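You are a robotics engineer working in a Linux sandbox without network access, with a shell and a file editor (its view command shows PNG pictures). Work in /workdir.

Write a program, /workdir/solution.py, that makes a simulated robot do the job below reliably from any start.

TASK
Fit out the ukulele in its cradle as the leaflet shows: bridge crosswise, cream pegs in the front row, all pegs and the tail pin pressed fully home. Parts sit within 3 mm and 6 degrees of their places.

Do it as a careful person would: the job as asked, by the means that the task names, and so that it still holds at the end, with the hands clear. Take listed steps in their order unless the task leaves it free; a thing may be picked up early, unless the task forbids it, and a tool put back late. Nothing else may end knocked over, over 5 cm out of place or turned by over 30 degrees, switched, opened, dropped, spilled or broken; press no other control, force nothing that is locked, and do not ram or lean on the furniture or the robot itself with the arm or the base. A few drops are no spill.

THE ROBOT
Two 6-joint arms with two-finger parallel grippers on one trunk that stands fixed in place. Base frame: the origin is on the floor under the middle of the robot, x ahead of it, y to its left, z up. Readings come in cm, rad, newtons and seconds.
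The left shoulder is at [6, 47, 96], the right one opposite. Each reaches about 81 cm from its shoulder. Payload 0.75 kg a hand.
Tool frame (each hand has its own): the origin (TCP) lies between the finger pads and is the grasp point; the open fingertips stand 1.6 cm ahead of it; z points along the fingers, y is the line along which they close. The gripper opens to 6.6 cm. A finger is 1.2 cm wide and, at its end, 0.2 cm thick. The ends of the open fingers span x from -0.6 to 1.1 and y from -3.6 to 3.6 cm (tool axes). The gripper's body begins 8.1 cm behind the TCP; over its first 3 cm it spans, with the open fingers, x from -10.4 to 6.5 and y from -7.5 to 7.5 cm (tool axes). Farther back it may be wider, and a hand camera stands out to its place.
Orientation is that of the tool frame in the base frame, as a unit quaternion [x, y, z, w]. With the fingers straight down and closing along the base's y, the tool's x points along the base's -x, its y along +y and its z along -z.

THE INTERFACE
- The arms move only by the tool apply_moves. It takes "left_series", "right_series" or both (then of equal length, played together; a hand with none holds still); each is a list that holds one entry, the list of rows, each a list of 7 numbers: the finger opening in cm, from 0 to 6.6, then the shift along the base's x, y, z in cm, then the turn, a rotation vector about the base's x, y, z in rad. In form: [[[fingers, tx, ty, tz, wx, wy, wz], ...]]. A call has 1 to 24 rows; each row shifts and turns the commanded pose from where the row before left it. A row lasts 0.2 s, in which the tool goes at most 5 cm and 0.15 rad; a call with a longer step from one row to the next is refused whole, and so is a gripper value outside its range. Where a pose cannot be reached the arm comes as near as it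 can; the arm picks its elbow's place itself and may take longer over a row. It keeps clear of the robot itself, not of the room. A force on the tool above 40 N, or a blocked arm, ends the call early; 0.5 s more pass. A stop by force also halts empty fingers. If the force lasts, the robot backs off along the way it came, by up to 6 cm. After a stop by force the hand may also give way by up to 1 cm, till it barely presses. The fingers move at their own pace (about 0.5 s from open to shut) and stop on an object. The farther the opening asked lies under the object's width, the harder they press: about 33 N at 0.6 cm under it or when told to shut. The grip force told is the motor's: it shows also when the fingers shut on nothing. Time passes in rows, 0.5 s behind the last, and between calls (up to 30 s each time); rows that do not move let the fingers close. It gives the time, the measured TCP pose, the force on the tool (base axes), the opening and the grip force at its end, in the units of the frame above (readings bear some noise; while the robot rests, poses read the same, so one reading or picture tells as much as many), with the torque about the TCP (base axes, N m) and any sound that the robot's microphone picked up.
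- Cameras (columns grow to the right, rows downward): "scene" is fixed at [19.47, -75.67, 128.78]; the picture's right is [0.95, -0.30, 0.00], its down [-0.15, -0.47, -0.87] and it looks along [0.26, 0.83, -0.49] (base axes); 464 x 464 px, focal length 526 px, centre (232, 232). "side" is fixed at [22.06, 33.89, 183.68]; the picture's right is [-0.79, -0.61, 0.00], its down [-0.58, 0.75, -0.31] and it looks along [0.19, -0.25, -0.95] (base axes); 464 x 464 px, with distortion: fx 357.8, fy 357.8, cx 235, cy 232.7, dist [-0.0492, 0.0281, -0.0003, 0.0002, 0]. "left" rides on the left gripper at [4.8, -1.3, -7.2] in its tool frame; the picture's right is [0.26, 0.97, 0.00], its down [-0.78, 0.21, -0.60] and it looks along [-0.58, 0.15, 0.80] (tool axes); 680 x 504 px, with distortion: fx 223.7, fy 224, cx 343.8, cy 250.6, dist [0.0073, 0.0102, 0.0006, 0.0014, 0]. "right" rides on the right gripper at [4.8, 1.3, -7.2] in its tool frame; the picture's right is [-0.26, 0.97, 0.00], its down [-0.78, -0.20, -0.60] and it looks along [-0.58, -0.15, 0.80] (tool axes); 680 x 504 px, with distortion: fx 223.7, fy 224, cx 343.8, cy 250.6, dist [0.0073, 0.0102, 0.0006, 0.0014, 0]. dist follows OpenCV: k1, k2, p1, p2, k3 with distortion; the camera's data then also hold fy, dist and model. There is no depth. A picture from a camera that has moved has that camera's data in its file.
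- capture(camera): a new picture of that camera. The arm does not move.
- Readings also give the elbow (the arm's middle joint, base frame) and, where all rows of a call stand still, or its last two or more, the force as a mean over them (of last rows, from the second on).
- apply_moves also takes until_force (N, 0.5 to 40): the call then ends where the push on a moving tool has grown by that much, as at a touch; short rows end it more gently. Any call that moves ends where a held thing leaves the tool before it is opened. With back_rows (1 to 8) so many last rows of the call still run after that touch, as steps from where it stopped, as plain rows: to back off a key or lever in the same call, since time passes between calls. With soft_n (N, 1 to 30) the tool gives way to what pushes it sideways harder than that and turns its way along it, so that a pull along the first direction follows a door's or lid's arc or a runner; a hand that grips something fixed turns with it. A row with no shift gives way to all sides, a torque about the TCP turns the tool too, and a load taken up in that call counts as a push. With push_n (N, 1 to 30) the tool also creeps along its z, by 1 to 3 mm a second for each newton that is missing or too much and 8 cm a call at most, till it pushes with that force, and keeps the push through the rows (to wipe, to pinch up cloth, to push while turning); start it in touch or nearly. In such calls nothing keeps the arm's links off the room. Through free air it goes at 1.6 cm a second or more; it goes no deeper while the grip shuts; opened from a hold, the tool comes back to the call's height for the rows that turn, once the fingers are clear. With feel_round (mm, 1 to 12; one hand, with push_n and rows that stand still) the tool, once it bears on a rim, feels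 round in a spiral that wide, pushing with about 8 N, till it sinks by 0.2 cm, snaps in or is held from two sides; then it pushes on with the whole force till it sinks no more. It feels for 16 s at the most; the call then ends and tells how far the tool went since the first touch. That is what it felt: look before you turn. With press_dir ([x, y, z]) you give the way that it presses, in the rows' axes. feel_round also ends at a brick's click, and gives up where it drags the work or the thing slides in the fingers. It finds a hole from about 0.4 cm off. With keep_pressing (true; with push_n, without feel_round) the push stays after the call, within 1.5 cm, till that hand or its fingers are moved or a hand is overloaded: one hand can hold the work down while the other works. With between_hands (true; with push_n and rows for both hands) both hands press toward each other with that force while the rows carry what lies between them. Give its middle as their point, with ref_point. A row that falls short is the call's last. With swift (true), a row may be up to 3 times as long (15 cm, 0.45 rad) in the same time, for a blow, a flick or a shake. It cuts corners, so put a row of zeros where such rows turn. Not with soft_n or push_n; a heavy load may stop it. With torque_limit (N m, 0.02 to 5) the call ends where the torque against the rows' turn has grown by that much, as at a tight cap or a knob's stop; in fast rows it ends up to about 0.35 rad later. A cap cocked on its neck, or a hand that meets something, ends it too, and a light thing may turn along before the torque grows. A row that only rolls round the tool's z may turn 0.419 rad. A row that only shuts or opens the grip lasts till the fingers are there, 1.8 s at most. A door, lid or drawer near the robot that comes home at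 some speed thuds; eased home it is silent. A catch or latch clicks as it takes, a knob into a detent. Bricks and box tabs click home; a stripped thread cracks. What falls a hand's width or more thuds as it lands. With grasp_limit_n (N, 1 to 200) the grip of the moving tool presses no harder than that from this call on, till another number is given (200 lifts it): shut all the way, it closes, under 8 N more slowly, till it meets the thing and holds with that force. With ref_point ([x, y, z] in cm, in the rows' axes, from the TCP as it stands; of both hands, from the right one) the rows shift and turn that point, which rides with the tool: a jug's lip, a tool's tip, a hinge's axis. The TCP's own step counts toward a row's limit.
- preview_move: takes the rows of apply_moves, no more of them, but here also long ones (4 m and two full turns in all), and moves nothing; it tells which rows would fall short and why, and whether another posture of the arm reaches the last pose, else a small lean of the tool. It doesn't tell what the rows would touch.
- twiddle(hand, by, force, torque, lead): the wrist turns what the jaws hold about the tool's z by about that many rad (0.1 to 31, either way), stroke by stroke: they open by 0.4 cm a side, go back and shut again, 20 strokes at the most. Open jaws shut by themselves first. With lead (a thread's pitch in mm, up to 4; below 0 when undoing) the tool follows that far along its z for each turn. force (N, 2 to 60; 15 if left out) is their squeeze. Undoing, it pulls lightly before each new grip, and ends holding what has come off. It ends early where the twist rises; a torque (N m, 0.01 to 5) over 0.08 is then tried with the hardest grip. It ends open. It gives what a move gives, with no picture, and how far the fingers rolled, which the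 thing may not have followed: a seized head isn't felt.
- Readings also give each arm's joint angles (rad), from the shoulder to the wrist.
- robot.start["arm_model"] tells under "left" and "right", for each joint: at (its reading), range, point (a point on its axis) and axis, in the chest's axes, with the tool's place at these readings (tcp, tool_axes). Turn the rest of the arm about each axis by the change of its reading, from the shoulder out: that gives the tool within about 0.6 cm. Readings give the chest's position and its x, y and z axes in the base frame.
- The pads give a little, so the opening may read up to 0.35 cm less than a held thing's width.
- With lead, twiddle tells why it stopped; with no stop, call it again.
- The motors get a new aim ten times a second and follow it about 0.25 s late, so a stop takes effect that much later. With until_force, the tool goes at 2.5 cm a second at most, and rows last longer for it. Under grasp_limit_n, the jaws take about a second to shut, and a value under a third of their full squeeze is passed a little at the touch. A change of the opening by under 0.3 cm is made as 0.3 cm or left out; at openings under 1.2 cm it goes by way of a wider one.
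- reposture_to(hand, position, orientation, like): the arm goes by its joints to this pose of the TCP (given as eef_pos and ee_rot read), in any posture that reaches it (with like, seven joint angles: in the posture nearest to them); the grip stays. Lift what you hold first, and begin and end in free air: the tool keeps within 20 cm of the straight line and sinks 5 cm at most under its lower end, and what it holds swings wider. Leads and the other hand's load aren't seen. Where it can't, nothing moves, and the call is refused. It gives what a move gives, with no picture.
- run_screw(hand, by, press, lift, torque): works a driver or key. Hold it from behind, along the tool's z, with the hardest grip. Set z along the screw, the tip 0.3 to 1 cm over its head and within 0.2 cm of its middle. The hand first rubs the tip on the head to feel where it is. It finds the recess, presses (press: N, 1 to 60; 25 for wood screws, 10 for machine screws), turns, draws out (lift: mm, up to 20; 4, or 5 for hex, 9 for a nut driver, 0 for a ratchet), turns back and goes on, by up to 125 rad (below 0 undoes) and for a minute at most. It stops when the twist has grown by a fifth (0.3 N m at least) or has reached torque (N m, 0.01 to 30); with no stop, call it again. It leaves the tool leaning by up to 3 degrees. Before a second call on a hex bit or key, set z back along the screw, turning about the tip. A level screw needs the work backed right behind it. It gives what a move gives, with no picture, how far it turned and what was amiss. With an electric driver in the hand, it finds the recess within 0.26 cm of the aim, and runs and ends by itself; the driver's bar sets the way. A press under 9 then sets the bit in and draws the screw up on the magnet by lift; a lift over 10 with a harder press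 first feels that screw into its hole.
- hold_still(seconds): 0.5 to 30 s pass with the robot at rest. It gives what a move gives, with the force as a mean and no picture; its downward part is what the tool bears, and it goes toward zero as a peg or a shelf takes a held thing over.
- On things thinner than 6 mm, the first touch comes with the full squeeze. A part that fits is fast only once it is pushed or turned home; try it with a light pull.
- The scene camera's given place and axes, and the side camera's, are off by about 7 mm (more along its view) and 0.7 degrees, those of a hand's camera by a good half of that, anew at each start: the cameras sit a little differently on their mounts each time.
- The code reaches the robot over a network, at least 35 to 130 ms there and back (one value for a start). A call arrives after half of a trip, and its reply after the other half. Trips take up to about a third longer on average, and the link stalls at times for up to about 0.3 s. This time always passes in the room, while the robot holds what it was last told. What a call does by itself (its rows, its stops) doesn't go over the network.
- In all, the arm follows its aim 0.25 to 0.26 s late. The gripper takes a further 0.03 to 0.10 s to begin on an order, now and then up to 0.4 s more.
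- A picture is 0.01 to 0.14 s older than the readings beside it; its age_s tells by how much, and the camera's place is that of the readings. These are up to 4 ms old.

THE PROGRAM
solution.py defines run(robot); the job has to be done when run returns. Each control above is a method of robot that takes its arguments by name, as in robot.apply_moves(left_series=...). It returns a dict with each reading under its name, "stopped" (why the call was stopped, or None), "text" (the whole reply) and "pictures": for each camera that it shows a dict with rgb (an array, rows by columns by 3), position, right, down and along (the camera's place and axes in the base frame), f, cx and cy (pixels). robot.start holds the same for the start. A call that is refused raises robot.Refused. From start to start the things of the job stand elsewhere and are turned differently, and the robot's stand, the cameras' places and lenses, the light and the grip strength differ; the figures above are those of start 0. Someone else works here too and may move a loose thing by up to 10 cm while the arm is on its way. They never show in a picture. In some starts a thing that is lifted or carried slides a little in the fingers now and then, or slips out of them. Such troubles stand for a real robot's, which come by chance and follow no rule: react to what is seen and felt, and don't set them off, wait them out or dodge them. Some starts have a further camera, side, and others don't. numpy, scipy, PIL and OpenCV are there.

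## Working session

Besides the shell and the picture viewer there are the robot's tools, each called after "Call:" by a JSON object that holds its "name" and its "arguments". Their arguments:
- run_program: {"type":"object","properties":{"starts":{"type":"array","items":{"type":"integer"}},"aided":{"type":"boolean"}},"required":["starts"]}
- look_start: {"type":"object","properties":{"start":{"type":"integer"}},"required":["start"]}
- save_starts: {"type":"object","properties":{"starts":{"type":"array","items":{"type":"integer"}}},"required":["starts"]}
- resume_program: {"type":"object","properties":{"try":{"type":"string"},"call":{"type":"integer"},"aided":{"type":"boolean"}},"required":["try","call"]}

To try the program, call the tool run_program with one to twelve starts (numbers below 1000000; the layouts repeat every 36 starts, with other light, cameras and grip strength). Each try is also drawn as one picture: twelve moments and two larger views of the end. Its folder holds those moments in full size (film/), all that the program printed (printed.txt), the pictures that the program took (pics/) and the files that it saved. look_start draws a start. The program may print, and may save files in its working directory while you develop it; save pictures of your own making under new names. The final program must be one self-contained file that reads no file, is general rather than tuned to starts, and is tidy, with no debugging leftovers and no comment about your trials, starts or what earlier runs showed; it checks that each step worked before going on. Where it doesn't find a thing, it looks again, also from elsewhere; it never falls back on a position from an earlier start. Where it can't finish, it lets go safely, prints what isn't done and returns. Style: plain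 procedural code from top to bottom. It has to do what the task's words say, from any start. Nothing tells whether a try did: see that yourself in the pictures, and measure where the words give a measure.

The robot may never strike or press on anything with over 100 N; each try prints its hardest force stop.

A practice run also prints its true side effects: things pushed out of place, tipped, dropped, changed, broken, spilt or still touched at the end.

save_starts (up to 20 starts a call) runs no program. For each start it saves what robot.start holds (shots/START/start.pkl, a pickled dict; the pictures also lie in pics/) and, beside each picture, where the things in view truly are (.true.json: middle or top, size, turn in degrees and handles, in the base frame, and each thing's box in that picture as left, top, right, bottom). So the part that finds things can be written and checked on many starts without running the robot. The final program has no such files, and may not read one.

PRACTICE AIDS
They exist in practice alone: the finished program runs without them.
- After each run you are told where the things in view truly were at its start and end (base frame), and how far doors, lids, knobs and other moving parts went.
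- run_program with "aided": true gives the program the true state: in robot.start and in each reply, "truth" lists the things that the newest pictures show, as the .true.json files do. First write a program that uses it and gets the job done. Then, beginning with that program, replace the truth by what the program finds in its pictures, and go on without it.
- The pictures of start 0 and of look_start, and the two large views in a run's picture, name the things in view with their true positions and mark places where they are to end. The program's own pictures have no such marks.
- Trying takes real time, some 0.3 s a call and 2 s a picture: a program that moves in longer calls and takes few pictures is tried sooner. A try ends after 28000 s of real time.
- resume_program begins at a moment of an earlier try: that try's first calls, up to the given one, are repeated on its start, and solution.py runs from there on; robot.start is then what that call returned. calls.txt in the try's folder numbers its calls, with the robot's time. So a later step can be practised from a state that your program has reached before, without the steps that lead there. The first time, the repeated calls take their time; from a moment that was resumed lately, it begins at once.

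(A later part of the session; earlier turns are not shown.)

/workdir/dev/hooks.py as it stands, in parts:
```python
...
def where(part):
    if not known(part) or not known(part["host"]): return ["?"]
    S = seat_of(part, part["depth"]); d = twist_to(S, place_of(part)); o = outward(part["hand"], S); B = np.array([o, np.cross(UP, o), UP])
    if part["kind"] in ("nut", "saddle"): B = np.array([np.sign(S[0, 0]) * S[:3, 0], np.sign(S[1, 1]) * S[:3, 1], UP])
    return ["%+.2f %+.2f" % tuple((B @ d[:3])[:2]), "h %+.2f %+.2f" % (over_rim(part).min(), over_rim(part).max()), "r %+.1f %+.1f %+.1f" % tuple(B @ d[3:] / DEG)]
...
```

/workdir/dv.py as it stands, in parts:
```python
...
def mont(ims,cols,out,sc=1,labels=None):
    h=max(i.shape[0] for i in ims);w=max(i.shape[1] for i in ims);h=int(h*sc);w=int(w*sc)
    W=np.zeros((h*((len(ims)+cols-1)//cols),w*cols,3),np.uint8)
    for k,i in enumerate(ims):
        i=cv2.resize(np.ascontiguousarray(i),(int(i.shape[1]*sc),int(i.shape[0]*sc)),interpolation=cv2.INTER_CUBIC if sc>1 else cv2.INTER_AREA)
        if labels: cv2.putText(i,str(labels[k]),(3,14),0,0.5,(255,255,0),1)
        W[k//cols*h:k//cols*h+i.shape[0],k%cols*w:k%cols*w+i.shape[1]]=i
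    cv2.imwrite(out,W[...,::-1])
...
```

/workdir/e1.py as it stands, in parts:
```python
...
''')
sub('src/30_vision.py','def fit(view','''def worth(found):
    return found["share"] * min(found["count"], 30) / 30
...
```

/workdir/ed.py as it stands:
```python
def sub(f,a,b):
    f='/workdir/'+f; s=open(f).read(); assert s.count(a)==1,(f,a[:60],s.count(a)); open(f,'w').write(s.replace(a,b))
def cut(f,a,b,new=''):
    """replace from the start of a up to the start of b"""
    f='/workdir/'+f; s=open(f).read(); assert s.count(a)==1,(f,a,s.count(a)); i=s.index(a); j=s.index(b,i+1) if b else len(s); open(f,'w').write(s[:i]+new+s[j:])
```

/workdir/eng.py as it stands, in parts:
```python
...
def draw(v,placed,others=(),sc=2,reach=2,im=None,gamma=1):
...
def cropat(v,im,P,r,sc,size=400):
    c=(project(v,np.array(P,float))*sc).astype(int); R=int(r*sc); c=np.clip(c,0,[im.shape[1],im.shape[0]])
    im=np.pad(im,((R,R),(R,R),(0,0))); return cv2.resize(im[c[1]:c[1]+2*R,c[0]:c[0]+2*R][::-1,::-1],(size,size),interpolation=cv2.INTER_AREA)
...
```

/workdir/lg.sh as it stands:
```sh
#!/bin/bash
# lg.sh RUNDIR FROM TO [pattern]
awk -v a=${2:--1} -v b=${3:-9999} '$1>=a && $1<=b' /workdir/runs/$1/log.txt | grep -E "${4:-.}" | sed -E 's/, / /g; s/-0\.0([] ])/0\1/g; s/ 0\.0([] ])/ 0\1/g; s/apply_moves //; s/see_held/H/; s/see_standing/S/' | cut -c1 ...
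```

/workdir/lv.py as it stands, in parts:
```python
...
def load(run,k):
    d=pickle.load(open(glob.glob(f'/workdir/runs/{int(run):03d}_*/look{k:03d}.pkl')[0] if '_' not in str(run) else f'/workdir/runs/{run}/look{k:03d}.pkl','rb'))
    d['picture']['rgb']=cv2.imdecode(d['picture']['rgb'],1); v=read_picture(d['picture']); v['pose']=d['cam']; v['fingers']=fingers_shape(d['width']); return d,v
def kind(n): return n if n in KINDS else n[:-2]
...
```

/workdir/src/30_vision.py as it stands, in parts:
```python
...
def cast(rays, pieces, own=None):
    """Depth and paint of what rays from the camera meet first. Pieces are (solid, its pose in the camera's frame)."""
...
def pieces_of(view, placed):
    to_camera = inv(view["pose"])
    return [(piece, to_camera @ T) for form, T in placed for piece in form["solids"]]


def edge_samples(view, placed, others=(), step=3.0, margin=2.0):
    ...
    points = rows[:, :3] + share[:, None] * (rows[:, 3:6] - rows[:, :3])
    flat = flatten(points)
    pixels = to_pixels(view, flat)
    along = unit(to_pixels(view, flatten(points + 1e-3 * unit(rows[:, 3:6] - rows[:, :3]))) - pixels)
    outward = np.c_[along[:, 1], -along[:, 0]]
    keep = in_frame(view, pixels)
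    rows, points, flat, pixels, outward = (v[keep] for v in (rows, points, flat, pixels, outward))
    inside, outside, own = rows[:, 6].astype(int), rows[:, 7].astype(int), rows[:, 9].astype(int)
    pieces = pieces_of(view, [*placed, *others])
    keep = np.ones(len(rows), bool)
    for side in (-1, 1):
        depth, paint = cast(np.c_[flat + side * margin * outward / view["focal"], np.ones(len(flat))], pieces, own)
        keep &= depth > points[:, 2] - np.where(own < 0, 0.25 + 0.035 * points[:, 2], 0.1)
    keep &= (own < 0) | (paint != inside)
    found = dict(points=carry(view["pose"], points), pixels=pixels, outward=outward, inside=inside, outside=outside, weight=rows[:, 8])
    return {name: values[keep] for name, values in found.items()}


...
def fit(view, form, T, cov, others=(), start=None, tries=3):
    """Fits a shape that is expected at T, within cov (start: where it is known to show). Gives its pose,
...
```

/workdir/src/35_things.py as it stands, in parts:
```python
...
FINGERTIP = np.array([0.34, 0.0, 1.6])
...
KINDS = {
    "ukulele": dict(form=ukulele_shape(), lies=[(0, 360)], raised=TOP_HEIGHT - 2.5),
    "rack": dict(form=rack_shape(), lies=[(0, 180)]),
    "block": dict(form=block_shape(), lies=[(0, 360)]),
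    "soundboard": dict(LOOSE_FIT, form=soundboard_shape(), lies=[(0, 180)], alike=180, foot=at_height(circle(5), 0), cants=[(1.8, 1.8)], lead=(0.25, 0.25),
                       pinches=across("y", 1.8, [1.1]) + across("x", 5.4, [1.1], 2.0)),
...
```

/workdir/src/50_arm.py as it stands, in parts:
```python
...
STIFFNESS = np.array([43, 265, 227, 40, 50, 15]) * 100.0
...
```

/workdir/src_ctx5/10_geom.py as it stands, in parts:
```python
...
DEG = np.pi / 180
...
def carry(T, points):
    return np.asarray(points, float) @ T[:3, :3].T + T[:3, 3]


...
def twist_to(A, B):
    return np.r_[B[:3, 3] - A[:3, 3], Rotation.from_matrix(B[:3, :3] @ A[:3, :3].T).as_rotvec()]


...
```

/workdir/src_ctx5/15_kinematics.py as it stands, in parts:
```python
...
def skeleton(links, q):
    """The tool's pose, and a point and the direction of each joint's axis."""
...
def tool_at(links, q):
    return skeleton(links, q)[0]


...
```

View /workdir/v/a.png

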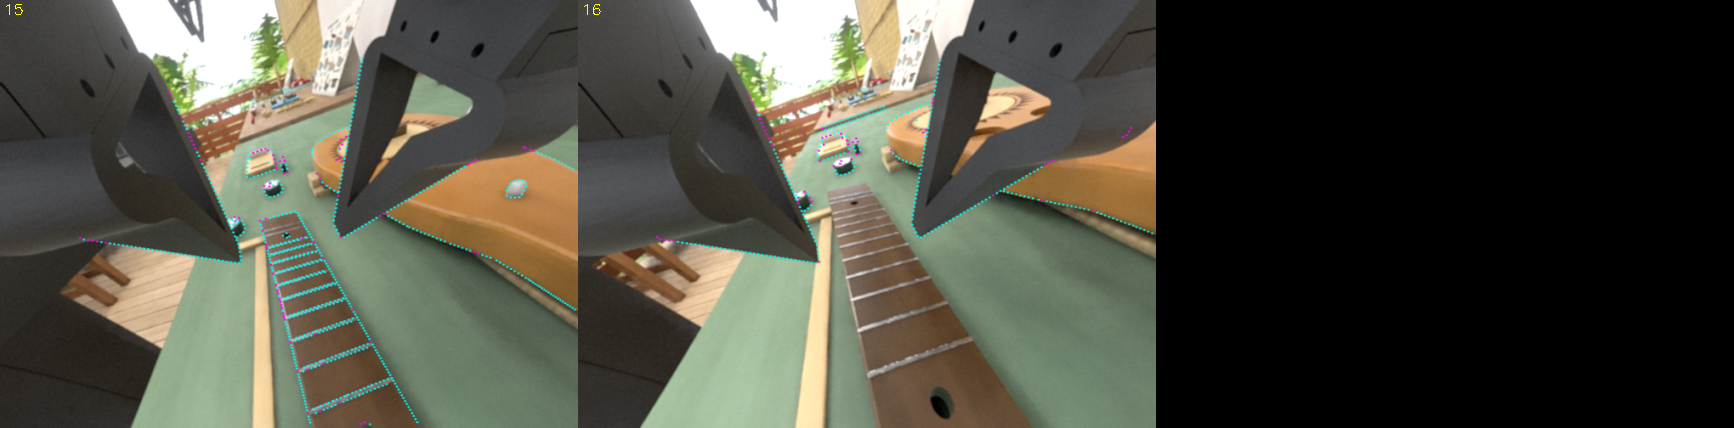

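```bash
cd /workdir; cat lv.py; python3 lv.py 017_start29 209 213 218 227 full; python3 - <<'EOF'
from eng import *
d=pickle.load(open('runs/017_start3/look016.pkl','rb'))
for k,T,cov,f in d['fits'][:4]: print(k,np.sqrt(np.diag(cov))*[1,1,1,57,57,57],twist_to(T,f['pose'])*[1,1,1,57,57,57],f['share'],f['count'])
EOF
```

```text
"""lv.py RUN looks... [r=radius px] [c=thing to centre on] [raw] [full]"""
from eng import *
def load(run,k):
    d=pickle.load(open(glob.glob(f'/workdir/runs/{int(run):03d}_*/look{k:03d}.pkl')[0] if '_' not in str(run) else f'/workdir/runs/{run}/look{k:03d}.pkl','rb'))
    d['picture']['rgb']=cv2.imdecode(d['picture']['rgb'],1); v=read_picture(d['picture']); v['pose']=d['cam']; v['fingers']=fingers_shape(d['width']); return d,v
def kind(n): return n if n in KINDS else n[:-2]
def placed(d,key='after'): return [(KINDS[kind(n)]['form'],T) for n,T in d[key].items() if kind(n) in KINDS]
if __name__=='__main__':
    o=dict(a.split('=') for a in sys.argv[2:] if '=' in a); ims=[]; ks=[int(a) for a in sys.argv[2:] if a.isdigit()]
    for k in ks:
        d,v=load(sys.argv[1],k); A=d['after'][d['hand']]; r=int(o.get('r',45)); sc=1 if 'full' in sys.argv else max(2,int(240/r))
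        im=draw(v,[] if 'raw' in sys.argv else placed(d)+[(v['fingers'],A)],sc=sc,gamma=float(o.get('g',0.8)))
        P=d['after'][o['c'].replace('_',' ')][:3,3] if 'c' in o else carry(A,[0.6,0,3])
        ims.append(im[::-1,::-1] if 'full' in sys.argv else cropat(v,im,P,r,sc,int(o.get('s',380))))
    mont(ims,int(o.get('n',3 if 'full' in sys.argv else 5)),'/workdir/v/a.png',0.85 if 'full' in sys.argv else 1,ks)
ukulele [0.189 0.176 0.214 0.431 0.439 0.421] [-0.076  0.035  0.097  0.148 -0.096  0.135] 0.6164874551971327 116
fretboard [0.094 0.103 0.093 0.207 0.518 0.301] [-0.016 -0.003  0.01  -0.119  0.158  0.105] 0.7504983388704318 823
fretboard [1.141 1.065 0.427 9.933 3.063 9.961] [-0.215  0.36   0.586 -3.656 -0.082  1.135] 0.9705882352941176 66
fretboard [1.066 1.066 0.412 3.669 9.726 9.961] [ 0.393  0.544  0.012 -1.821  9.043 -6.084] 0.6716476602438064 610
```

View /workdir/v/a.png

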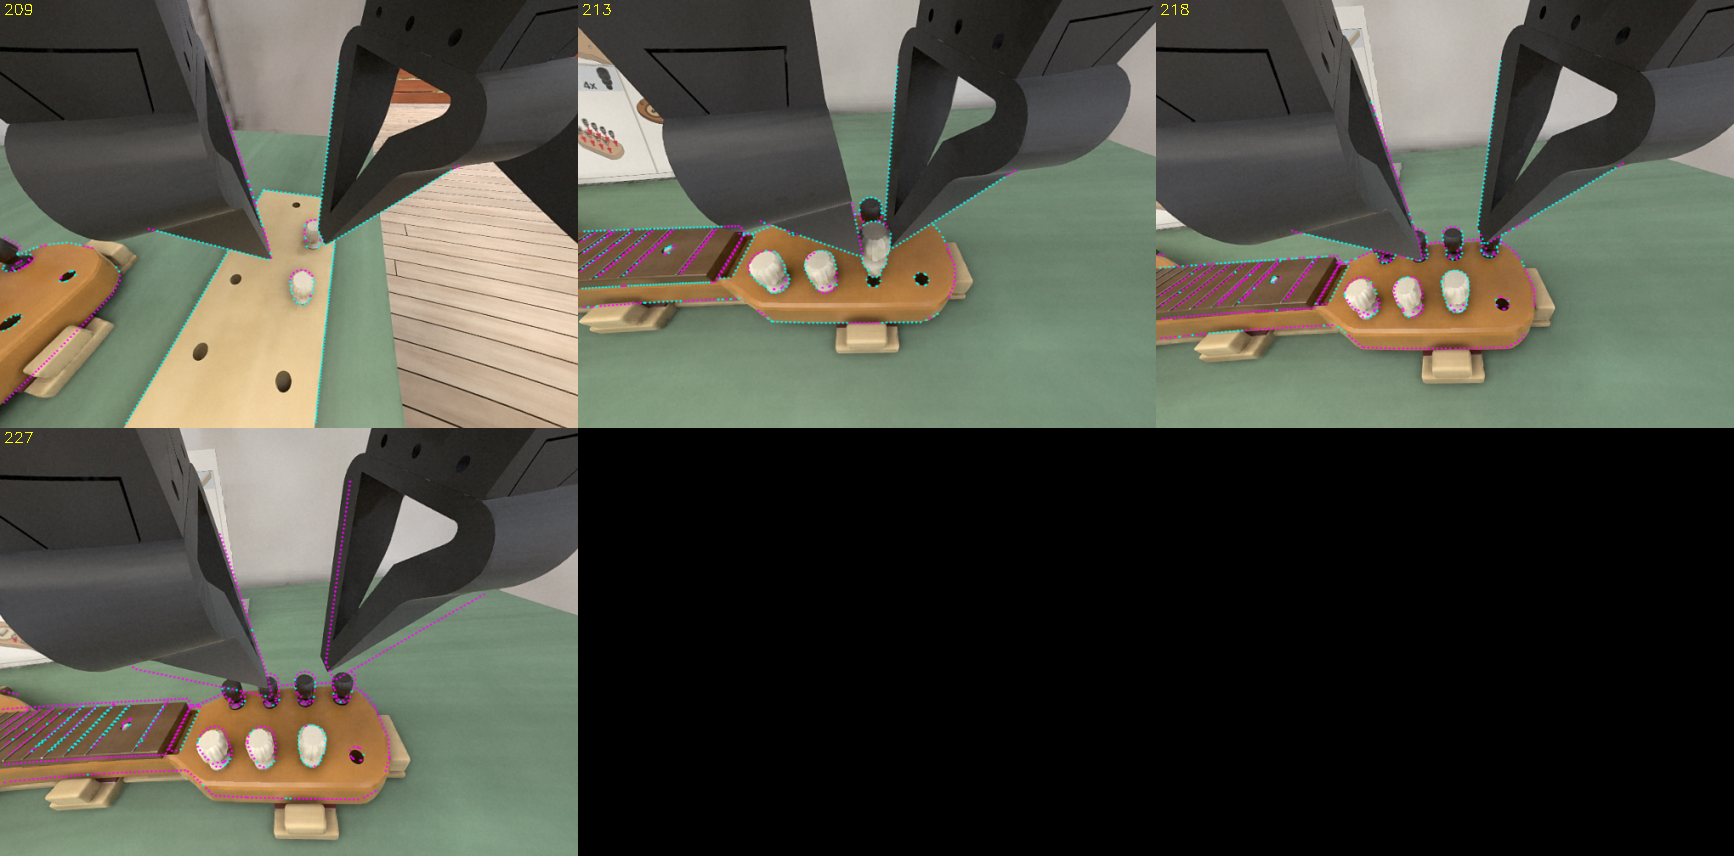

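```bash
cd /workdir; python3 - <<'EOF'
from eng import *
M=pickle.load(open('runs/017_start29/moves.pkl','rb'))
for m in M:
    if 35<=m['look']<=38 and m['hand']=='left':
        L=m['links'];P=lambda q:tool_at(L,q)[:3,3].round(1)
        print(m['look'],P(m['q0']),'->',P(m['path'][-1]),'aim',P(m['aim']),'got',P(m['q']),m['path'][-1].round(2),((m['aim']-m['q'])/DEG).round(1),m['force'].round(0))
print([ (tool_at(m['links'],m['q'])[:3,3].round(0),m['look']) for m in M if m['hand']=='right' and 28<m['look']<40])
EOF
python3 lv.py 017_start29 35 36 37 full;  W=140 ./lg.sh 017_start29 51 137 "see_|pick|find|fit_part|set_down|call|insp|press|push|enter" | head -24
```

```text
35 [44.4 43.6 79.9] -> [42.5  1.6 81.6] aim [42.5  1.1 82.2] got [42.2  1.6 80.3] [ 0.9   1.18  0.4  -0.01  1.65 -3.01] [ 0.  -1.4 -1.   0.   0.4  0. ] [-7.  8. -2.]
36 [42.1  1.5 80.3] -> [43.   0.9 81.6] aim [43.8  0.2 86.5] got [43.2  0.7 83.1] [ 0.89  1.18  0.4   0.01  1.61 -3.01] [-0.2 -2.4 -1.6  0.5  0.7  0.1] [-4.  3. -7.]
36 [43.2  0.7 83.1] -> [43.   0.9 81.6] aim [43.2  0.8 83.2] got [42.8  1.2 81.2] [ 0.89  1.18  0.4   0.01  1.61 -3.01] [-0.1 -1.  -1.9  0.1  1.  -0.2] [ 14. -17.   0.]
36 [42.8  1.2 81.2] -> [43.   0.9 81.6] aim [43.4  0.3 84.2] got [43.2  0.7 82.6] [ 0.89  1.18  0.4   0.01  1.61 -3.01] [ 0.1 -1.8  0.3 -0.  -0.4  0. ] [ 10. -12.   2.]
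36 [43.2  0.7 82.6] -> [43.   0.9 81.6] aim [43.1  0.7 82.8] got [42.9  1.  81.3] [ 0.89  1.18  0.4   0.01  1.61 -3.01] [-0.  -0.8 -1.3  0.3  0.7  0.2] [ 11. -13.   2.]
37 [42.8  0.9 81.3] -> [43.1  0.8 81.6] aim [43.6  0.5 83.3] got [43.2  0.8 81.6] [ 0.89  1.18  0.4   0.01  1.6  -3.01] [-0.1 -1.  -1.2  0.2  0.5  0. ] [ 4. -5.  0.]
37 [43.2  0.8 81.6] -> [43.1  0.8 81.6] aim [43.3  0.3 84.7] got [42.9  1.  81.4] [ 0.89  1.18  0.4   0.01  1.6  -3.01] [ 0.1 -2.2 -1.9  0.   1.  -0.1] [ 22. -26.  -4.]
37 [42.9  1.  81.4] -> [43.1  0.8 81.6] aim [43.4  0.3 83.3] got [43.1  0.9 80.8] [ 0.89  1.18  0.4   0.01  1.6  -3.01] [ 0.  -1.8 -1.3  0.1  0.7 -0.2] [  9. -10.  -2.]
37 [43.1  0.9 80.8] -> [43.1  0.8 81.6] aim [43.4  0.3 85. ] got [43.1  0.8 82.3] [ 0.89  1.18  0.4   0.01  1.6  -3.01] [-0.1 -1.6 -2.   0.3  1.2 -0.3] [ 1. -2. -4.]
37 [42.7  1.2 80.5] -> [42.7  1.2 80.5] aim [43.1  0.8 82.8] got [42.6  1.2 80.8] [ 0.89  1.18  0.44  0.01  1.59 -3.01] [-0.1 -1.5 -0.9 -0.1  0.3  0.2] [-7.  8. -2.]
37 [42.6  1.3 80.3] -> [42.5  1.5 83.8] aim [42.8  1.1 86.8] got [42.3  1.7 83.3] [ 0.89  1.15  0.4   0.01  1.67 -3.  ] [-0.1 -2.6 -1.5  0.1  0.7  0. ] [  8. -10.  -7.]
38 [42.2  1.6 83.3] -> [ 35.9  45.8 101.9] aim [ 36.   45.9 103.1] got [ 36.2  45.8 102.3] [ 0.04 -0.19  1.92  0.    1.4   0.03] [-0.2 -1.6  0.   0.1 -0.1  0.3] [13. -2.  4.]
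[(array([ 56., -11.,  80.]), 30), (array([ 56., -11.,  84.]), 30), (array([ 36., -46., 102.]), 31), (array([42., -5., 97.]), 38), (array([ 36., -46., 102.]), 39)]
51 H -26.12 -1.05 h +0.09 +0.12 r +0.2 -3.4 0 F [-16 -21 2] w 1.62 [0.9 0.01 3.69] uku 0.00/0 tai 0.70/29 tai 0.64/27
52 set_down False [42.0 0 74.07] None None tai 0.48/22 tai 0.57/25 tai 0.61/24
74 find tail pin True [40.91 -1.61 74.06] 0.0
75 S True [40.9 -1.61 74.06] tai 0.43/20 tai 0.11/4 tai 0.60/27
76 S True [40.89 -1.61 74.06] uku 0.96/134 tai 0.81/44 tai 0.81/44
77 H -3.49 -26.55 h -1.92 -1.90 r +0.8 +1.7 0 F [3 -5 -7] w 1.65 [0.86 0.02 3.74] uku 0.98/132 tai 0.59/25 tai 0.65/27
77 pick tail pin True left cost 0.01 w 1.8 tilt 15.03 False
78 H -0.13 -0.23 h +1.08 +1.09 r -0.7 +0.8 0 F [-19 8 -2] w 1.65 [0.88 0.01 3.7] uku 0.79/264 tai 0.69/33 tai 0.81/38
79 H +0.29 +0.09 h +0.74 +0.75 r +0.0 -0.2 +0.0 F [-13 6 2] w 1.65 [0.89 0.01 3.67] uku 0.76/274 tai 0.76/35 tai 0.73/41
80 H +0.36 +0.01 h +0.17 +0.17 r -0.1 -0.2 +0.0 F [-13 6 2] w 1.65 [0.89 0.02 3.66] uku 0.76/271 tai 0.73/34 tai 0.73/36
81 H +0.14 -0.02 h +0.37 +0.38 r -0.2 +0.2 0 F [18 -9 -6] w 1.65 [0.89 0.02 3.65] uku 0.77/258 tai 0.73/36 tai 0.64/34
82 H +0.32 -0.19 h +0.15 +0.15 r -0.2 -0.6 0 F [-13 6 2] w 1.65 [0.9 0.02 3.63] uku 0.75/263 tai 0.68/32 tai 0.61/32
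83 H +0.19 +0.14 h +0.59 +0.59 r +0.1 -0.1 +0.0 F [0 0 -4] w 1.65 [0.91 0.02 3.62] uku 0.78/269 tai 0.76/33 tai 0.75/33
84 H +0.15 -0.09 h +0.18 +0.18 r -0.1 +0.2 0 F [-4 2 2] w 1.65 [0.91 0.02 3.61] uku 0.79/265 tai 0.70/35 tai 0.73/36
85 H +0.16 -0.01 h +0.57 +0.57 r -0.1 +0.1 0 F [4 -2 -6] w 1.65 [0.91 0.01 3.61] uku 0.79/270 tai 0.75/36 tai 0.82/39
86 H +0.42 -0.12 h +0.11 +0.12 r 0 -0.5 0 F [8 -4 3] w 1.62 [0.91 0.02 3.6] uku 0.77/271 tai 0.73/32 tai 0.76/35
87 H +0.07 +0.09 h +0.58 +0.58 r -0.1 +0.2 0 F [24 -10 -4] w 1.62 [0.92 0.02 3.59] uku 0.80/273 tai 0.71/34 tai 0.70/35
88 H -0.04 -0.02 h +0.22 +0.23 r -0.5 +0.5 +0.0 F [-22 9 1] w 1.62 [0.92 0.02 3.58] uku 0.77/246 tai 0.70/33 tai 0.68/35
89 H +0.22 -0.15 h +0.62 +0.62 r -0.1 +0.2 0 F [20 -9 -6] w 1.62 [0.92 0.02 3.58] uku 0.80/287 tai 0.69/31 tai 0.74/33
90 H +0.42 -0.19 h +0.17 +0.17 r +0.1 -0.2 +0.0 F [-1 1 4] w 1.62 [0.93 0.02 3.57] uku 0.77/278 tai 0.67/31 tai 0.69/33
91 H +0.31 +0.11 h +0.73 +0.73 r +0.1 0 +0.0 F [24 -10 -4] w 1.62 [0.93 0.02 3.57] uku 0.78/288 tai 0.63/30 tai 0.69/33
92 H +0.02 +0.01 h +0.13 +0.13 r -0.1 +0.4 0 F [12 -4 1] w 1.6 [0.93 0.02 3.57] uku 0.76/249 tai 0.63/31 tai 0.65/35
93 H +0.17 -0.01 h +0.62 +0.63 r -0.1 -0.1 +0.0 F [25 -11 -3] w 1.6 [0.93 0.01 3.57] uku 0.81/292 tai 0.66/32 tai 0.64/31
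94 H +0.03 -0.03 h +0.29 +0.29 r 0 +0.3 0 F [-5 2 2] w 1.6 [0.94 0.01 3.57] uku 0.78/256 tai 0.71/34 tai 0.75/37
```

View /workdir/v/a.png

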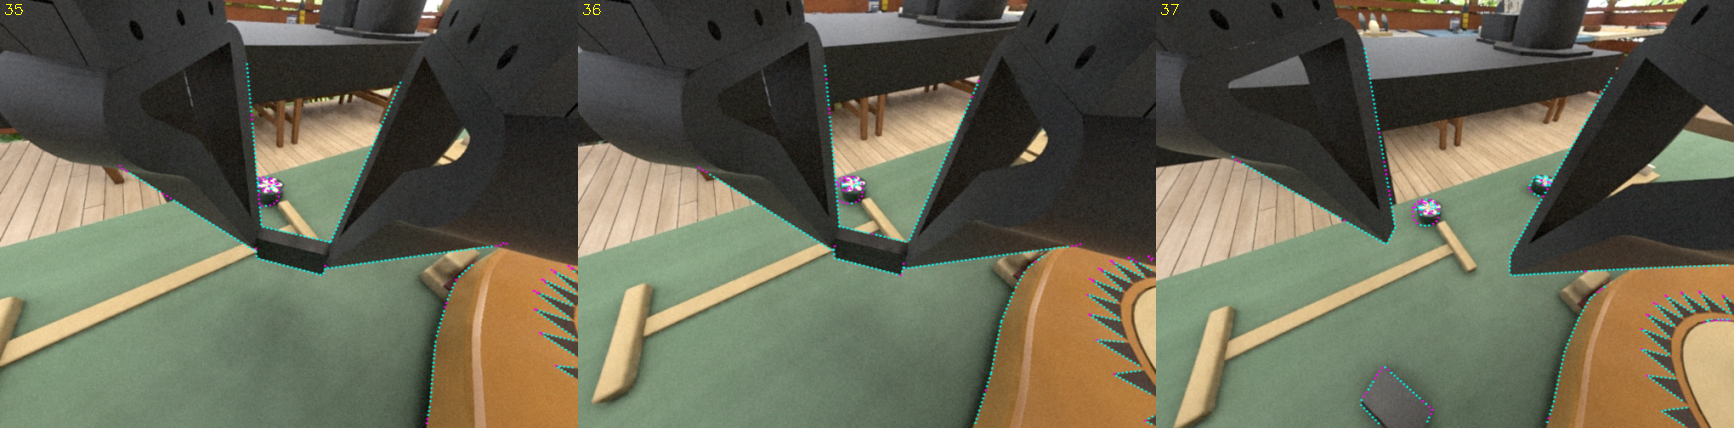

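```bash
cd /workdir; python3 - <<'EOF'
from lv import *
ims=[]
for run,ks in (('017_start29',(51,52,75,76,79)),('017_start3',(52,55,90,96,109))):
  for raw in (1,0):
    for k in ks:
        d,v=load(run,k); T=d['after'].get('tail pin',d['before'].get('tail pin'))
        if T is None: T=d['after'][d['hand']]
        im=draw(v,[] if raw else [(KINDS['tail pin']['form'],T)],[(v['fingers'],d['after'][d['hand']])],sc=6,gamma=0.8)
        ims.append(cropat(v,im,carry(T,[0,0,1.6]),32,6,250))
mont(ims,5,'v/a.png',1,range(20))
EOF
W=140 ./lg.sh 017_start3 49 125 "see_st|pick|find|fit_part|set_down|call|insp|press|push|enter"
```

```text
50 S True [39.63 -50.49 74.39] cre 0.00/0 cre 0.00/0 cre 0.22/4
51 S True [39.62 -50.49 74.39] cre 0.00/0 cre 0.00/0 cre 0.00/0
52 pick tail pin True right cost 0.23 w 1.8 tilt 10.0 True
55 set_down False [34.0 -2.0 73.99] None None tai 0.45/21 tai 0.40/18 tai 0.36/15
65 find tail pin True [33.59 -1.35 74.6] 82.0
67 S False None uku 0.91/75 tai 0.09/8 tai 0.60/24
67 pick tail pin False right cost 1.91 w 1.8 tilt 45.0 True
72 find tail pin True [33.84 -2.18 73.98] 0.0
73 S True [33.84 -2.18 73.98] tai 0.41/19 tai 0.46/21 tai 0.68/29
74 S True [33.84 -2.18 73.98] tai 0.40/21 tai 0.44/22 tai 0.62/33
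75 pick tail pin True left cost 0.01 w 1.8 tilt 14.85 False
95 enter ----- tail pin True 136
95 push_in 2 -0.06 -0.09 h -1.22 -1.22 r +0.2 -0.1 -0.0
96 inspect tail pin True proud 0.5 -0.00 -0.00 h -0.86 -0.85 r +0.6 +0.3 0 uku 0.68/356 tai 0.42/24
98 press 18
99 inspect tail pin False proud 0.25 -0.00 +0.00 h -1.10 -1.10 r 0 +0.0 0 uku 0.71/452 tai 0.05/4
100 S True [56.04 16.04 78.3] tai 0.29/22 tai 0.68/48 tai 0.73/55
100 pick tail pin False left cost 0.01 w 1.8 tilt 14.85 False
101 S True [56.05 16.04 78.3] tai 0.00/0 tai 0.00/0 tai 0.67/33
102 S True [56.08 16.2 78.3] tai 0.65/43 tai 0.21/11 tai 0.68/45
103 pick tail pin True left cost 0.98 w 1.8 tilt 34.85 False
108 enter ----- tail pin True 27
108 push_in 2 +0.19 -0.24 h -1.03 -1.03 r +0.2 -0.5 -0.0
109 inspect tail pin True proud 0.59 -0.00 -0.02 h -0.79 -0.76 r +2.9 -0.7 +0.0 uku 0.76/445 tai 0.40/22
111 press 18
112 inspect tail pin True proud 0.6 -0.02 -0.02 h -0.80 -0.75 r +4.4 -2.2 +0.0 uku 0.74/234 tai 0.41/21
114 press 24
115 inspect tail pin False proud 0.29 -0.00 +0.00 h -1.06 -1.06 r 0 +0.0 0 uku 0.74/233 tai 0.25/13
116 S True [58.39 15.69 78.29] tai 0.47/24 tai 0.36/16 tai 0.67/43
116 pick tail pin False left cost 0.01 w 1.8 tilt 14.85 False
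117 S True [58.4 15.68 78.29] uku 0.90/460 tai 0.88/50 tai 0.88/50
118 S True [58.4 15.69 78.29] uku 0.92/466 tai 0.81/50 tai 0.81/50
119 pick tail pin True left cost 1.08 w 1.8 tilt 39.85 False
122 enter ----- tail pin True 12
122 push_in 2 -0.17 +0.03 h -1.30 -1.29 r +0.2 +0.2 -0.0
123 inspect tail pin True proud 0.06 -0.01 +0.00 h -1.30 -1.29 r -0.2 +0.3 +0.0 uku 0.74/352 tai 0.61/36
123 fit_part ===== tail pin True 339 calls; now 603 t 903.6 cpu 97.85 wall 944.69
124 S True [41.04 11.43 73.99] uku 0.63/172 med 0.85/125 med 0.85/125
125 S True [41.04 11.43 73.99] uku 0.33/59 med 0.84/122 med 0.84/122
```

View /workdir/v/a.png

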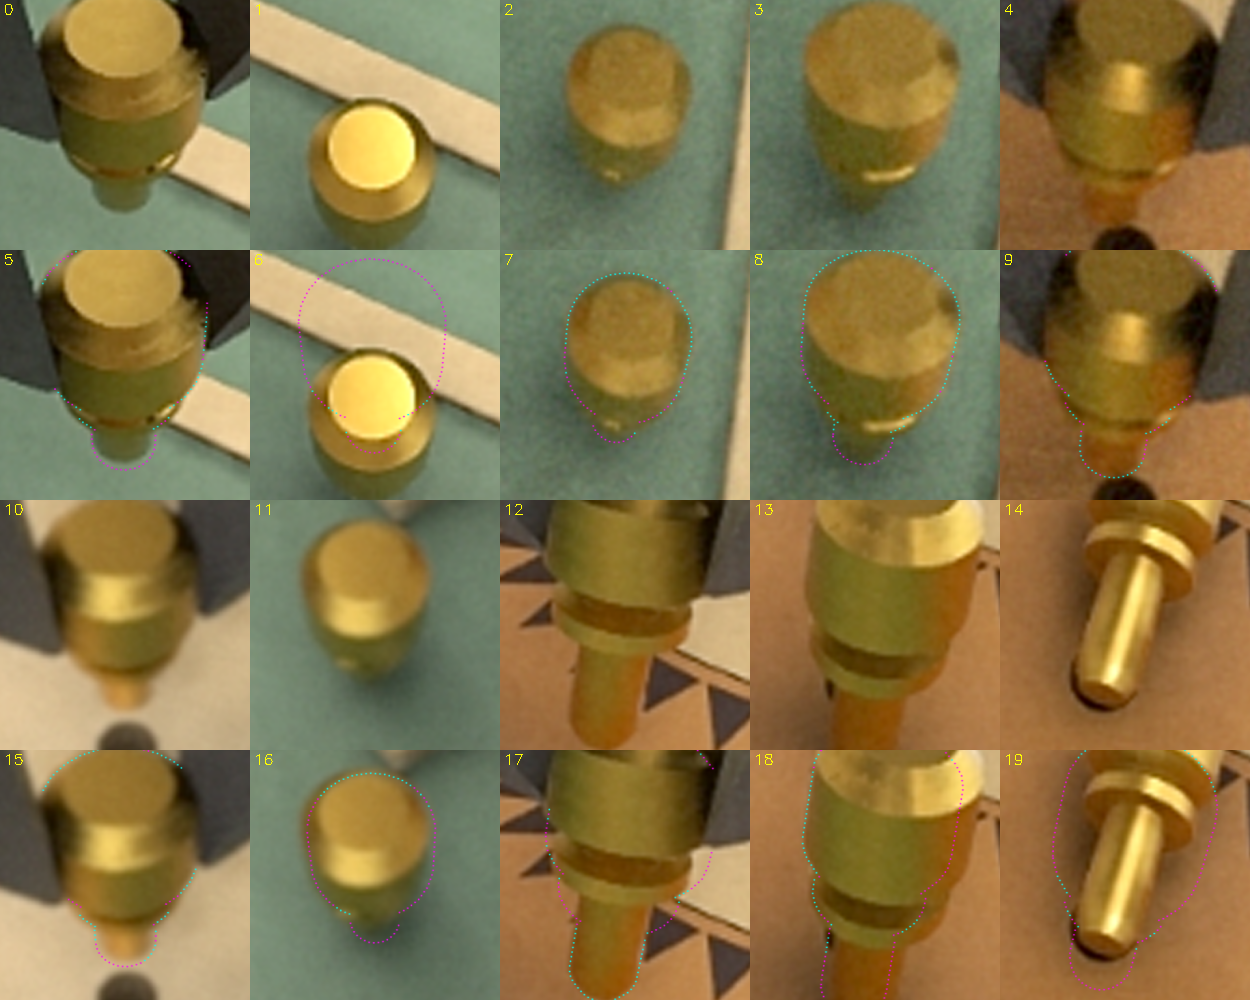

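```bash
cd /workdir; W=150 ./lg.sh 017_start15 15 111 "see_|pick|find|fit_part|set_down|call|insp|press|push|enter" | grep -vE "^(3[5-9]|4[0-9]|6[4-9]|7[0-9]|8[0-6]) " | cut -c1-135 | head -64
```

```text
16 S False None fre 0.08/29 fre 0.08/35 fre 0.35/186
16 pick fretboard False left cost 45.09 w 4.2 tilt 0 True
23 find fretboard True [37.52 -11.97 74.54] 13.02
24 S True [37.48 -12.0 74.54] uku 0.74/257 fre 0.84/688 fre 0.84/688
25 S True [43.74 49.93 74.58] fre 0.48/165 fre 0.52/309 fre 0.95/71
25 pick fretboard False right cost 0.03 w 4.2 tilt 10.07 False
27 S False None fre 0.47/260 fre 0.35/129 fre 0.45/234
27 pick fretboard False left cost 40.26 w 4.2 tilt 5.0 True
34 find fretboard True [37.49 -12.03 74.57] 12.8
50 S True [33.57 19.3 74.53] uku 0.00/0 blo 0.64/164 sad 0.00/0
51 S True [33.58 19.3 74.53] uku 0.00/0 blo 0.65/232 sad 0.00/0
51 H -16.90 +14.51 h -2.71 -2.68 r -1.3 -0.2 +0.3 F [12 -11 -9] w 0 [1.34 0 2.64] 
51 pick saddle False left cost 1.86 w 0.4 tilt 36.03 False
87 S True [55.33 19.57 74.05] uku 0.13/33 med 0.81/134 med 0.81/134
88 S True [55.33 19.57 74.05] med 0.36/9 med 0.28/7 med 0.77/107
88 H -16.20 +17.57 h -0.70 -0.69 r 0 -0.1 +0.0 F [18 -6 -9] w 0 [1.0 0 2.23] 
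88 pick medallion 1 False left cost 3.81 w 2.8 tilt 43.87 False
89 find medallion 1 True [55.67 17.45 74.04] 0.0
90 S True [55.67 17.45 74.04] uku 0.32/50 med 0.84/123 med 0.84/123
91 S True [55.67 17.45 74.04] uku 0.16/17 med 0.81/121 med 0.81/121
92 H -14.32 +16.34 h -0.67 -0.65 r -0.2 -0.3 +0.0 F [18 -6 -10] w 2.65 [1.01 -0.01 2.02] uku 0.41/25 med 0.64/51 med 0.64/53
92 pick medallion 1 True left cost 3.66 w 2.8 tilt 43.85 False
93 H -0.25 -0.81 h +1.43 +1.73 r -3.2 +5.2 0 F [4 -3 5] w 2.65 [1.01 -0.01 2.02] med 0.46/37 med 0.44/33 med 0.41/39
94 H -0.09 -0.07 h +0.51 +0.75 r -0.2 +5.0 +0.1 F [-8 10 5] w 2.65 [0.99 -0.01 2.02] uku 0.80/565 med 0.42/30 med 0.50/43
95 H +0.38 -0.12 h +0.12 +0.28 r -0.4 +3.4 +0.0 F [-11 14 5] w 2.65 [1.0 -0.01 2.02] uku 0.78/565 med 0.49/41 med 0.42/37
96 H -0.07 -0.07 h +0.56 +0.87 r +0.2 +6.2 +0.1 F [-20 24 2] w 2.65 [0.99 -0.01 2.02] uku 0.81/576 med 0.50/44 med 0.49/42
97 H +0.30 -0.14 h +0.11 +0.37 r +0.1 +5.3 +0.1 F [-19 22 8] w 2.65 [0.99 -0.01 2.02] uku 0.81/576 med 0.50/44 med 0.46/42
98 H -0.08 +0.31 h +0.22 +0.53 r -0.1 +6.5 +0.1 F [-14 16 4] w 2.65 [0.99 -0.01 2.02] uku 0.78/563 med 0.52/45 med 0.48/37
99 H +0.05 +0.18 h +0.41 +0.70 r -0.4 +5.9 +0.1 F [-20 23 3] w 2.65 [0.99 -0.01 2.02] uku 0.82/568 med 0.55/48 med 0.52/41
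99 call 427 {'stopped': 'stopped in row 2 (left hand): the force on the tool passed its limit at 40 N (the readings are from after the 
100 H +0.02 -0.01 h -0.44 -0.17 r -0.7 +5.6 +0.1 F [-1 1 3] w 2.65 [0.99 -0.01 2.02] med 0.43/17 med 0.36/25 med 0.35/44
100 enter ----- medallion 1 True 73
100 push_in 1 -0.05 -0.14 h -0.37 -0.10 r -0.8 +5.6 +0.1
101 inspect medallion 1 True proud 0.27 -0.01 -0.02 h -0.39 -0.33 r +0.3 -1.2 +0.0 uku 0.88/420 med 0.94/170
103 press 5
104 inspect medallion 1 True proud 0.15 -0.00 -0.01 h -0.48 -0.45 r -0.1 -0.7 +0.0 uku 0.87/591 med 0.91/119
104 fit_part ===== medallion 1 True 123 calls; now 448 t 778.0 cpu 100.77 wall 773.01
105 S True [35.09 1.77 74.07] uku 0.62/176 med 0.91/118 med 0.91/118
106 S True [35.09 1.76 74.07] uku 0.57/144 med 0.89/135 med 0.89/135
107 H -4.71 +13.31 h -1.09 -1.05 r -0.8 -0.4 +0.0 F [-2 -3 -7] w 2.65 [0.59 0 2.31] uku 0.59/129 med 0.84/118
107 pick medallion 2 True right cost 0.05 w 2.8 tilt 8.85 False
108 H -0.25 +0.24 h +1.55 +1.85 r +0.4 +6.2 +0.1 F [1 2 4] w 2.65 [0.6 0.01 2.29] uku 0.82/494 med 0.80/108
109 H +0.08 -0.08 h +0.75 +1.03 r 0 +5.8 +0.1 F [-18 -19 2] w 2.65 [0.61 0.01 2.28] uku 0.81/503 med 0.81/109
110 H -0.21 +0.05 h -0.61 -0.28 r 0 +6.9 +0.2 F [2 2 8] w 2.65 [0.62 0.01 2.29] uku 0.82/514 med 0.74/85 med 0.88/104
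110 enter ----- medallion 2 True 17
110 push_in 0 -0.21 +0.05 h -0.61 -0.28 r 0 +6.9 +0.2
111 inspect medallion 2 True proud 0.13 -0.02 +0.00 h -0.58 -0.47 r -0.5 -2.2 +0.0 uku 0.87/542 med 0.97/117
111 fit_part ===== medallion 2 True 35 calls; now 483 t 830.8 cpu 103.66 wall 831.79
```

```bash
cd /workdir; awk '$1>=343 && $1<=351' runs/014_start12/log.txt | grep -E "call|insp|press" | cut -c1-150; grep -l -E "thud|left the|slip" runs/*/log.txt; grep -h -E "thud|left the|slip" runs/*/log.txt | cut -c1-260 | head
cat > e2.py <<'EOF'
from ed import *
V='src/30_vision.py'
cut(V,'    pieces = pieces_of(view, [*placed, *others])','    found = dict(points=carry','''    pieces, strangers = pieces_of(view, placed), pieces_of(view, others)
    keep = np.ones(len(rows), bool)
    for side in (-1, 1):
        rays = np.c_[flat + side * margin * outward / view["focal"], np.ones(len(flat))]
        (depth, paint), (cover, cover_paint) = cast(rays, pieces, own), cast(rays, strangers)
        keep &= (depth > points[:, 2] - np.where(own < 0, 0.25 + 0.035 * points[:, 2], 0.1)) & (cover > points[:, 2] - 0.1)
    keep &= (own < 0) | (np.where(depth < cover, paint, cover_paint) != inside)
''')
EOF
python3 e2.py; cat > t6.py <<'EOF'
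"""refit one kind in stored looks: t6.py RUN kind looks..."""
from lv import *
def others(d,v,name,key='after'): return [(KINDS[kind(n)]['form'],T) for n,T in d[key].items() if kind(n) in KINDS and n!=name]+[(v['fingers'],d['after'][d['hand']])]
if __name__=='__main__':
    name=sys.argv[2].replace('_',' ')
    for k in map(int,sys.argv[3:]):
        d,v=load(sys.argv[1],k); T=d['after'][name]; old=[f for f in d['fits'] if f[0]==kind(name)]
        f=fit(v,KINDS[kind(name)]['form'],T,old[0][2],others(d,v,name))
        print(k,'%.2f/%d -> %.2f/%d'%(old[0][3]['share'],old[0][3]['count'],f['share'],f['count']),end='; ')
EOF
python3 t6.py 017_start29 ukulele 9 20 42 78 160 190 213 218 221 227; echo; python3 t6.py 017_start0 ukulele 119 160 170 181 184
```

```text
343 call 1229 capture {'taken': ''}
343 call 1230 apply_moves {"left joints allow a turn about the tool's z of": [2.094, -4.014], 'stops so far': '25, the hardest at 50 N'}
344 call 1231 capture {'taken': ''}
344 call 1232 apply_moves {"left joints allow a turn about the tool's z of": [2.094, -4.014], 'stops so far': '25, the hardest at 50 N'}
344 call 1233 apply_moves {"left joints allow a turn about the tool's z of": [2.094, -4.014], 'stops so far': '25, the hardest at 50 N'}
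344 call 1234 apply_moves {"left joints allow a turn about the tool's z of": [2.094, -4.014], 'stops so far': '25, the hardest at 50 N'}
344 call 1235 apply_moves {"left joints allow a turn about the tool's z of": [2.094, -4.014], 'stops so far': '25, the hardest at 50 N'}
345 call 1236 capture {'taken': ''}
345 call 1237 apply_moves {"left joints allow a turn about the tool's z of": [2.094, -3.84], 'stops so far': '25, the hardest at 50 N'}
346 call 1238 capture {'taken': ''}
346 call 1239 apply_moves {"left joints allow a turn about the tool's z of": [2.094, -3.84], 'stops so far': '25, the hardest at 50 N'}
347 call 1240 capture {'taken': ''}
347 call 1241 apply_moves {"left joints allow a turn about the tool's z of": [2.094, -3.84], 'stops so far': '25, the hardest at 50 N'}
347 call 1242 apply_moves {"left joints allow a turn about the tool's z of": [2.094, -3.84], 'stops so far': '25, the hardest at 50 N'}
347 call 1243 apply_moves {"left joints allow a turn about the tool's z of": [2.094, -3.84], 'stops so far': '25, the hardest at 50 N'}
347 call 1244 apply_moves {"left joints allow a turn about the tool's z of": [2.094, -3.84], 'stops so far': '25, the hardest at 50 N'}
348 call 1245 capture {'taken': ''}
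348 call 1246 apply_moves {"left joints allow a turn about the tool's z of": [2.094, -3.84], 'heard': 'snap', 'stops so far': '25, the hardest at 50 N
349 call 1247 capture {'taken': ''}
349 call 1248 apply_moves {"left joints allow a turn about the tool's z of": [2.094, -4.014], 'stops so far': '25, the hardest at 50 N'}
350 call 1249 capture {'taken': ''}
350 call 1250 apply_moves {"left joints allow a turn about the tool's z of": [2.094, -4.014], 'stops so far': '25, the hardest at 50 N'}
350 call 1251 apply_moves {"left joints allow a turn about the tool's z of": [2.094, -4.014], 'stops so far': '25, the hardest at 50 N'}
350 call 1252 apply_moves {"left joints allow a turn about the tool's z of": [2.094, -3.84], 'stops so far': '25, the hardest at 50 N'}
351 call 1253 capture {'taken': ''}
351 inspect tail pin True proud -0.05 [-0.0, 0.01, -1.4] [-0.2, -0.0, 0.0] uku 0.79/379 tai 0.69/34
351 fit_part ===== tail pin True 55 calls; now 1253 t 2160.3 cpu 272.04 wall 2848.52
351 call 1254 apply_moves {"left joints allow a turn about the tool's z of": [2.967, -2.967], 'stops so far': '25, the hardest at 50 N'}
351 call 1255 apply_moves {"left joints allow a turn about the tool's z of": [2.967, -2.967], 'stops so far': '25, the hardest at 50 N'}
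351 call 1256 reposture_to {'stops so far': '25, the hardest at 50 N'}
351 call 1257 apply_moves {"right joints allow a turn about the tool's z of": [1.396, -4.538], 'stops so far': '25, the hardest at 50 N'}
351 call 1258 apply_moves {"right joints allow a turn about the tool's z of": [1.222, -4.887], 'stops so far': '25, the hardest at 50 N'}
runs/014_start12/log.txt
251 call 965 apply_moves {"right joints allow a turn about the tool's z of": [5.585, -0.349], 'heard': 'thud', 'stops so far': '24, the hardest at 50 N'}
943 call 3211 apply_moves {"right joints allow a turn about the tool's z of": [2.269, 0.0], 'the right upper arm leant on something, up to 13 N': '', 'heard': 'thud, thud, thud, thud', 'hardest press of base, trunk or arm so far': '35 N', 'stops so far': '154,
9 0.00/0 -> 0.00/0; 20 0.75/52 -> 0.75/51; 42 0.93/859 -> 0.94/817; 78 0.79/264 -> 0.79/255; 160 0.91/309 -> 0.91/307; 190 0.69/24 -> 0.71/27; 213 0.61/197 -> 0.72/197; 218 0.44/224 -> 0.73/213; 221 0.41/212 -> 0.73/204; 227 0.41/238 -> 0.79/235; 
119 0.77/346 -> 0.86/308; 160 0.42/143 -> 0.76/133; 170 0.58/105 -> 0.88/102; 181 0.33/57 -> 0.83/99; 184 0.26/89 -> 0.85/96; 
```

```bash
cd /workdir; python3 - <<'EOF'
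from eng import *
for run,lo,hi in (('017_start29',186,226),('017_start0',112,186)):
  M=pickle.load(open(f'runs/{run}/moves.pkl','rb'))
  for m in M:
    if lo<=m['look']<=hi+1 and m['newtons']:
        L=m['links'];P=lambda q:carry(tool_at(L,q),FINGERTIP); T,pts,ax=skeleton(L,m['q'])
        J=np.c_[np.cross(ax,P(m['q'])-pts),ax]
        sag=(m['lags'][:,0])*[1,np.linalg.norm((T[:3,3]-L['shoulder'])[:2])/50,1,1,1,1]
        tau=(m['aim']-m['q']-sag)*STIFFNESS
        print(m['look']-1,m['newtons'],'miss',(P(m['q'])-P(m['path'][-1])).round(2),'F',m['force'].round(0),'lag',((m['aim']-m['q'])/DEG).round(1),'tilt',round(np.arccos(-T[2,2])/DEG),m['ran'])
EOF
python3 lv.py 017_start29 206 207 220 223 226 r=60 s=300
```

```text
187 18 miss [-0.17 -0.17 -0.16] F [10.  3. 24.] lag [-0.1  2.   0.7 -0.5  0.4  0.1] tilt 12 True
194 9 miss [ 0.02 -0.06  0.04] F [ 2. -0. 15.] lag [ 0.2  0.7  0.4  0.4 -0.1 -0. ] tilt 10 True
201 9 miss [0.06 0.02 0.43] F [10.  3. 21.] lag [ 0.   1.5  0.   0.1  0.4 -0.3] tilt 10 True
201 14 miss [0.05 0.03 0.43] F [-9. -4. 18.] lag [-0.1  2.1 -0.3  0.   0.7 -0.1] tilt 10 True
204 18 miss [-0.39  0.06  0.03] F [ 4.  1. 23.] lag [-0.2  2.1  0.5 -0.1  0.4 -0.3] tilt 10 True
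207 24 miss [-0.26 -0.04 -0.16] F [-3. -0. 27.] lag [-0.3  2.5  0.6 -0.3  0.4 -0.3] tilt 10 True
217 9 miss [ 0.08 -0.08  0.73] F [12.  3.  6.] lag [ 0.3 -0.6  0.4  0.1 -0.2  0.2] tilt 20 True
217 14 miss [ 0.07 -0.05  0.5 ] F [ 8.  1. 18.] lag [ 0.2  2.   0.3  0.2  0.9 -0. ] tilt 20 True
220 18 miss [-0.16  0.02  0.26] F [11.  5. 27.] lag [-0.2  2.3  0.9  0.1  0.8 -0. ] tilt 19 True
223 24 miss [-0.15 -0.01  0.26] F [11.  4. 29.] lag [-0.3  2.8  1.3  0.5  1.1 -0.3] tilt 19 True
226 30 miss [-0.18 -0.11  0.25] F [-1. -1.  0.] lag [0. 0. 0. 0. 0. 0.] tilt 19 False
113 18 miss [-0.34 -0.12 -0.18] F [17.  8. 26.] lag [-0.1  2.5  0.7 -0.3  0.7 -0.2] tilt 18 True
132 9 miss [-0.03 -0.02  0.66] F [16.  6.  4.] lag [ 0.1 -0.9  0.3 -0.1  0.5  0.1] tilt 29 True
132 14 miss [-0.02  0.01  0.46] F [-3. -1. 16.] lag [-0.   2.   0.4 -0.4  1.2  0.1] tilt 29 True
135 18 miss [-0.3  -0.18  0.03] F [ 2.  0. 22.] lag [-0.   2.3  1.4 -0.5  0.8  0.1] tilt 29 True
138 24 miss [-0.27 -0.22 -0.05] F [-7. -2. 22.] lag [-0.1  3.   1.1 -0.4  1.3 -0.2] tilt 28 True
145 9 miss [-0.01 -0.07  0.5 ] F [21. 13.  4.] lag [ 0.  -1.   0.   0.2  0.5  0. ] tilt 19 True
145 14 miss [-0.05 -0.12 -0.04] F [ 6.  2. 16.] lag [-0.   1.7 -0.1  0.3  0.9 -0.2] tilt 19 True
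152 9 miss [-0.03 -0.09  0.5 ] F [7. 4. 5.] lag [-0.2 -1.  -0.   0.1  0.1 -0. ] tilt 13 True
152 14 miss [-0.02 -0.08 -0.06] F [ 5.  3. 18.] lag [-0.1  1.6 -0.2  0.1  0.7  0.1] tilt 13 True
159 9 miss [ 0.06 -0.02  0.45] F [11.  5. 20.] lag [-0.1  1.4  0.   0.   0.5 -0.3] tilt 14 True
159 14 miss [ 0.06 -0.    0.46] F [-9. -5. 17.] lag [-0.   1.9  0.1 -0.1  0.9 -0.1] tilt 14 True
162 18 miss [-0.31 -0.28  0.2 ] F [-7. -4. 13.] lag [-0.1  1.6 -0.2 -0.   1.   0. ] tilt 14 True
165 24 miss [-0.14 -0.19  0.24] F [14.  6. 29.] lag [-0.1  3.3  0.3 -0.2  1.  -0.4] tilt 14 True
180 9 miss [ 0.03 -0.01  0.43] F [ 8.  4. 13.] lag [-0.1 -0.1  0.2 -0.2  0.1 -0.2] tilt 13 True
180 14 miss [ 0.01 -0.02  0.3 ] F [ 1. -1. 20.] lag [ 0.   1.7  0.1 -0.5  0.5  0.2] tilt 13 True
183 18 miss [-0.07 -0.17  0.17] F [ 5.  2. 24.] lag [-0.1  2.2  0.5 -0.4  0.7  0.1] tilt 13 True
186 24 miss [-0.32 -0.25 -0.15] F [11.  4. 30.] lag [-0.1  3.   0.5 -0.4  1.   0.2] tilt 13 True
```

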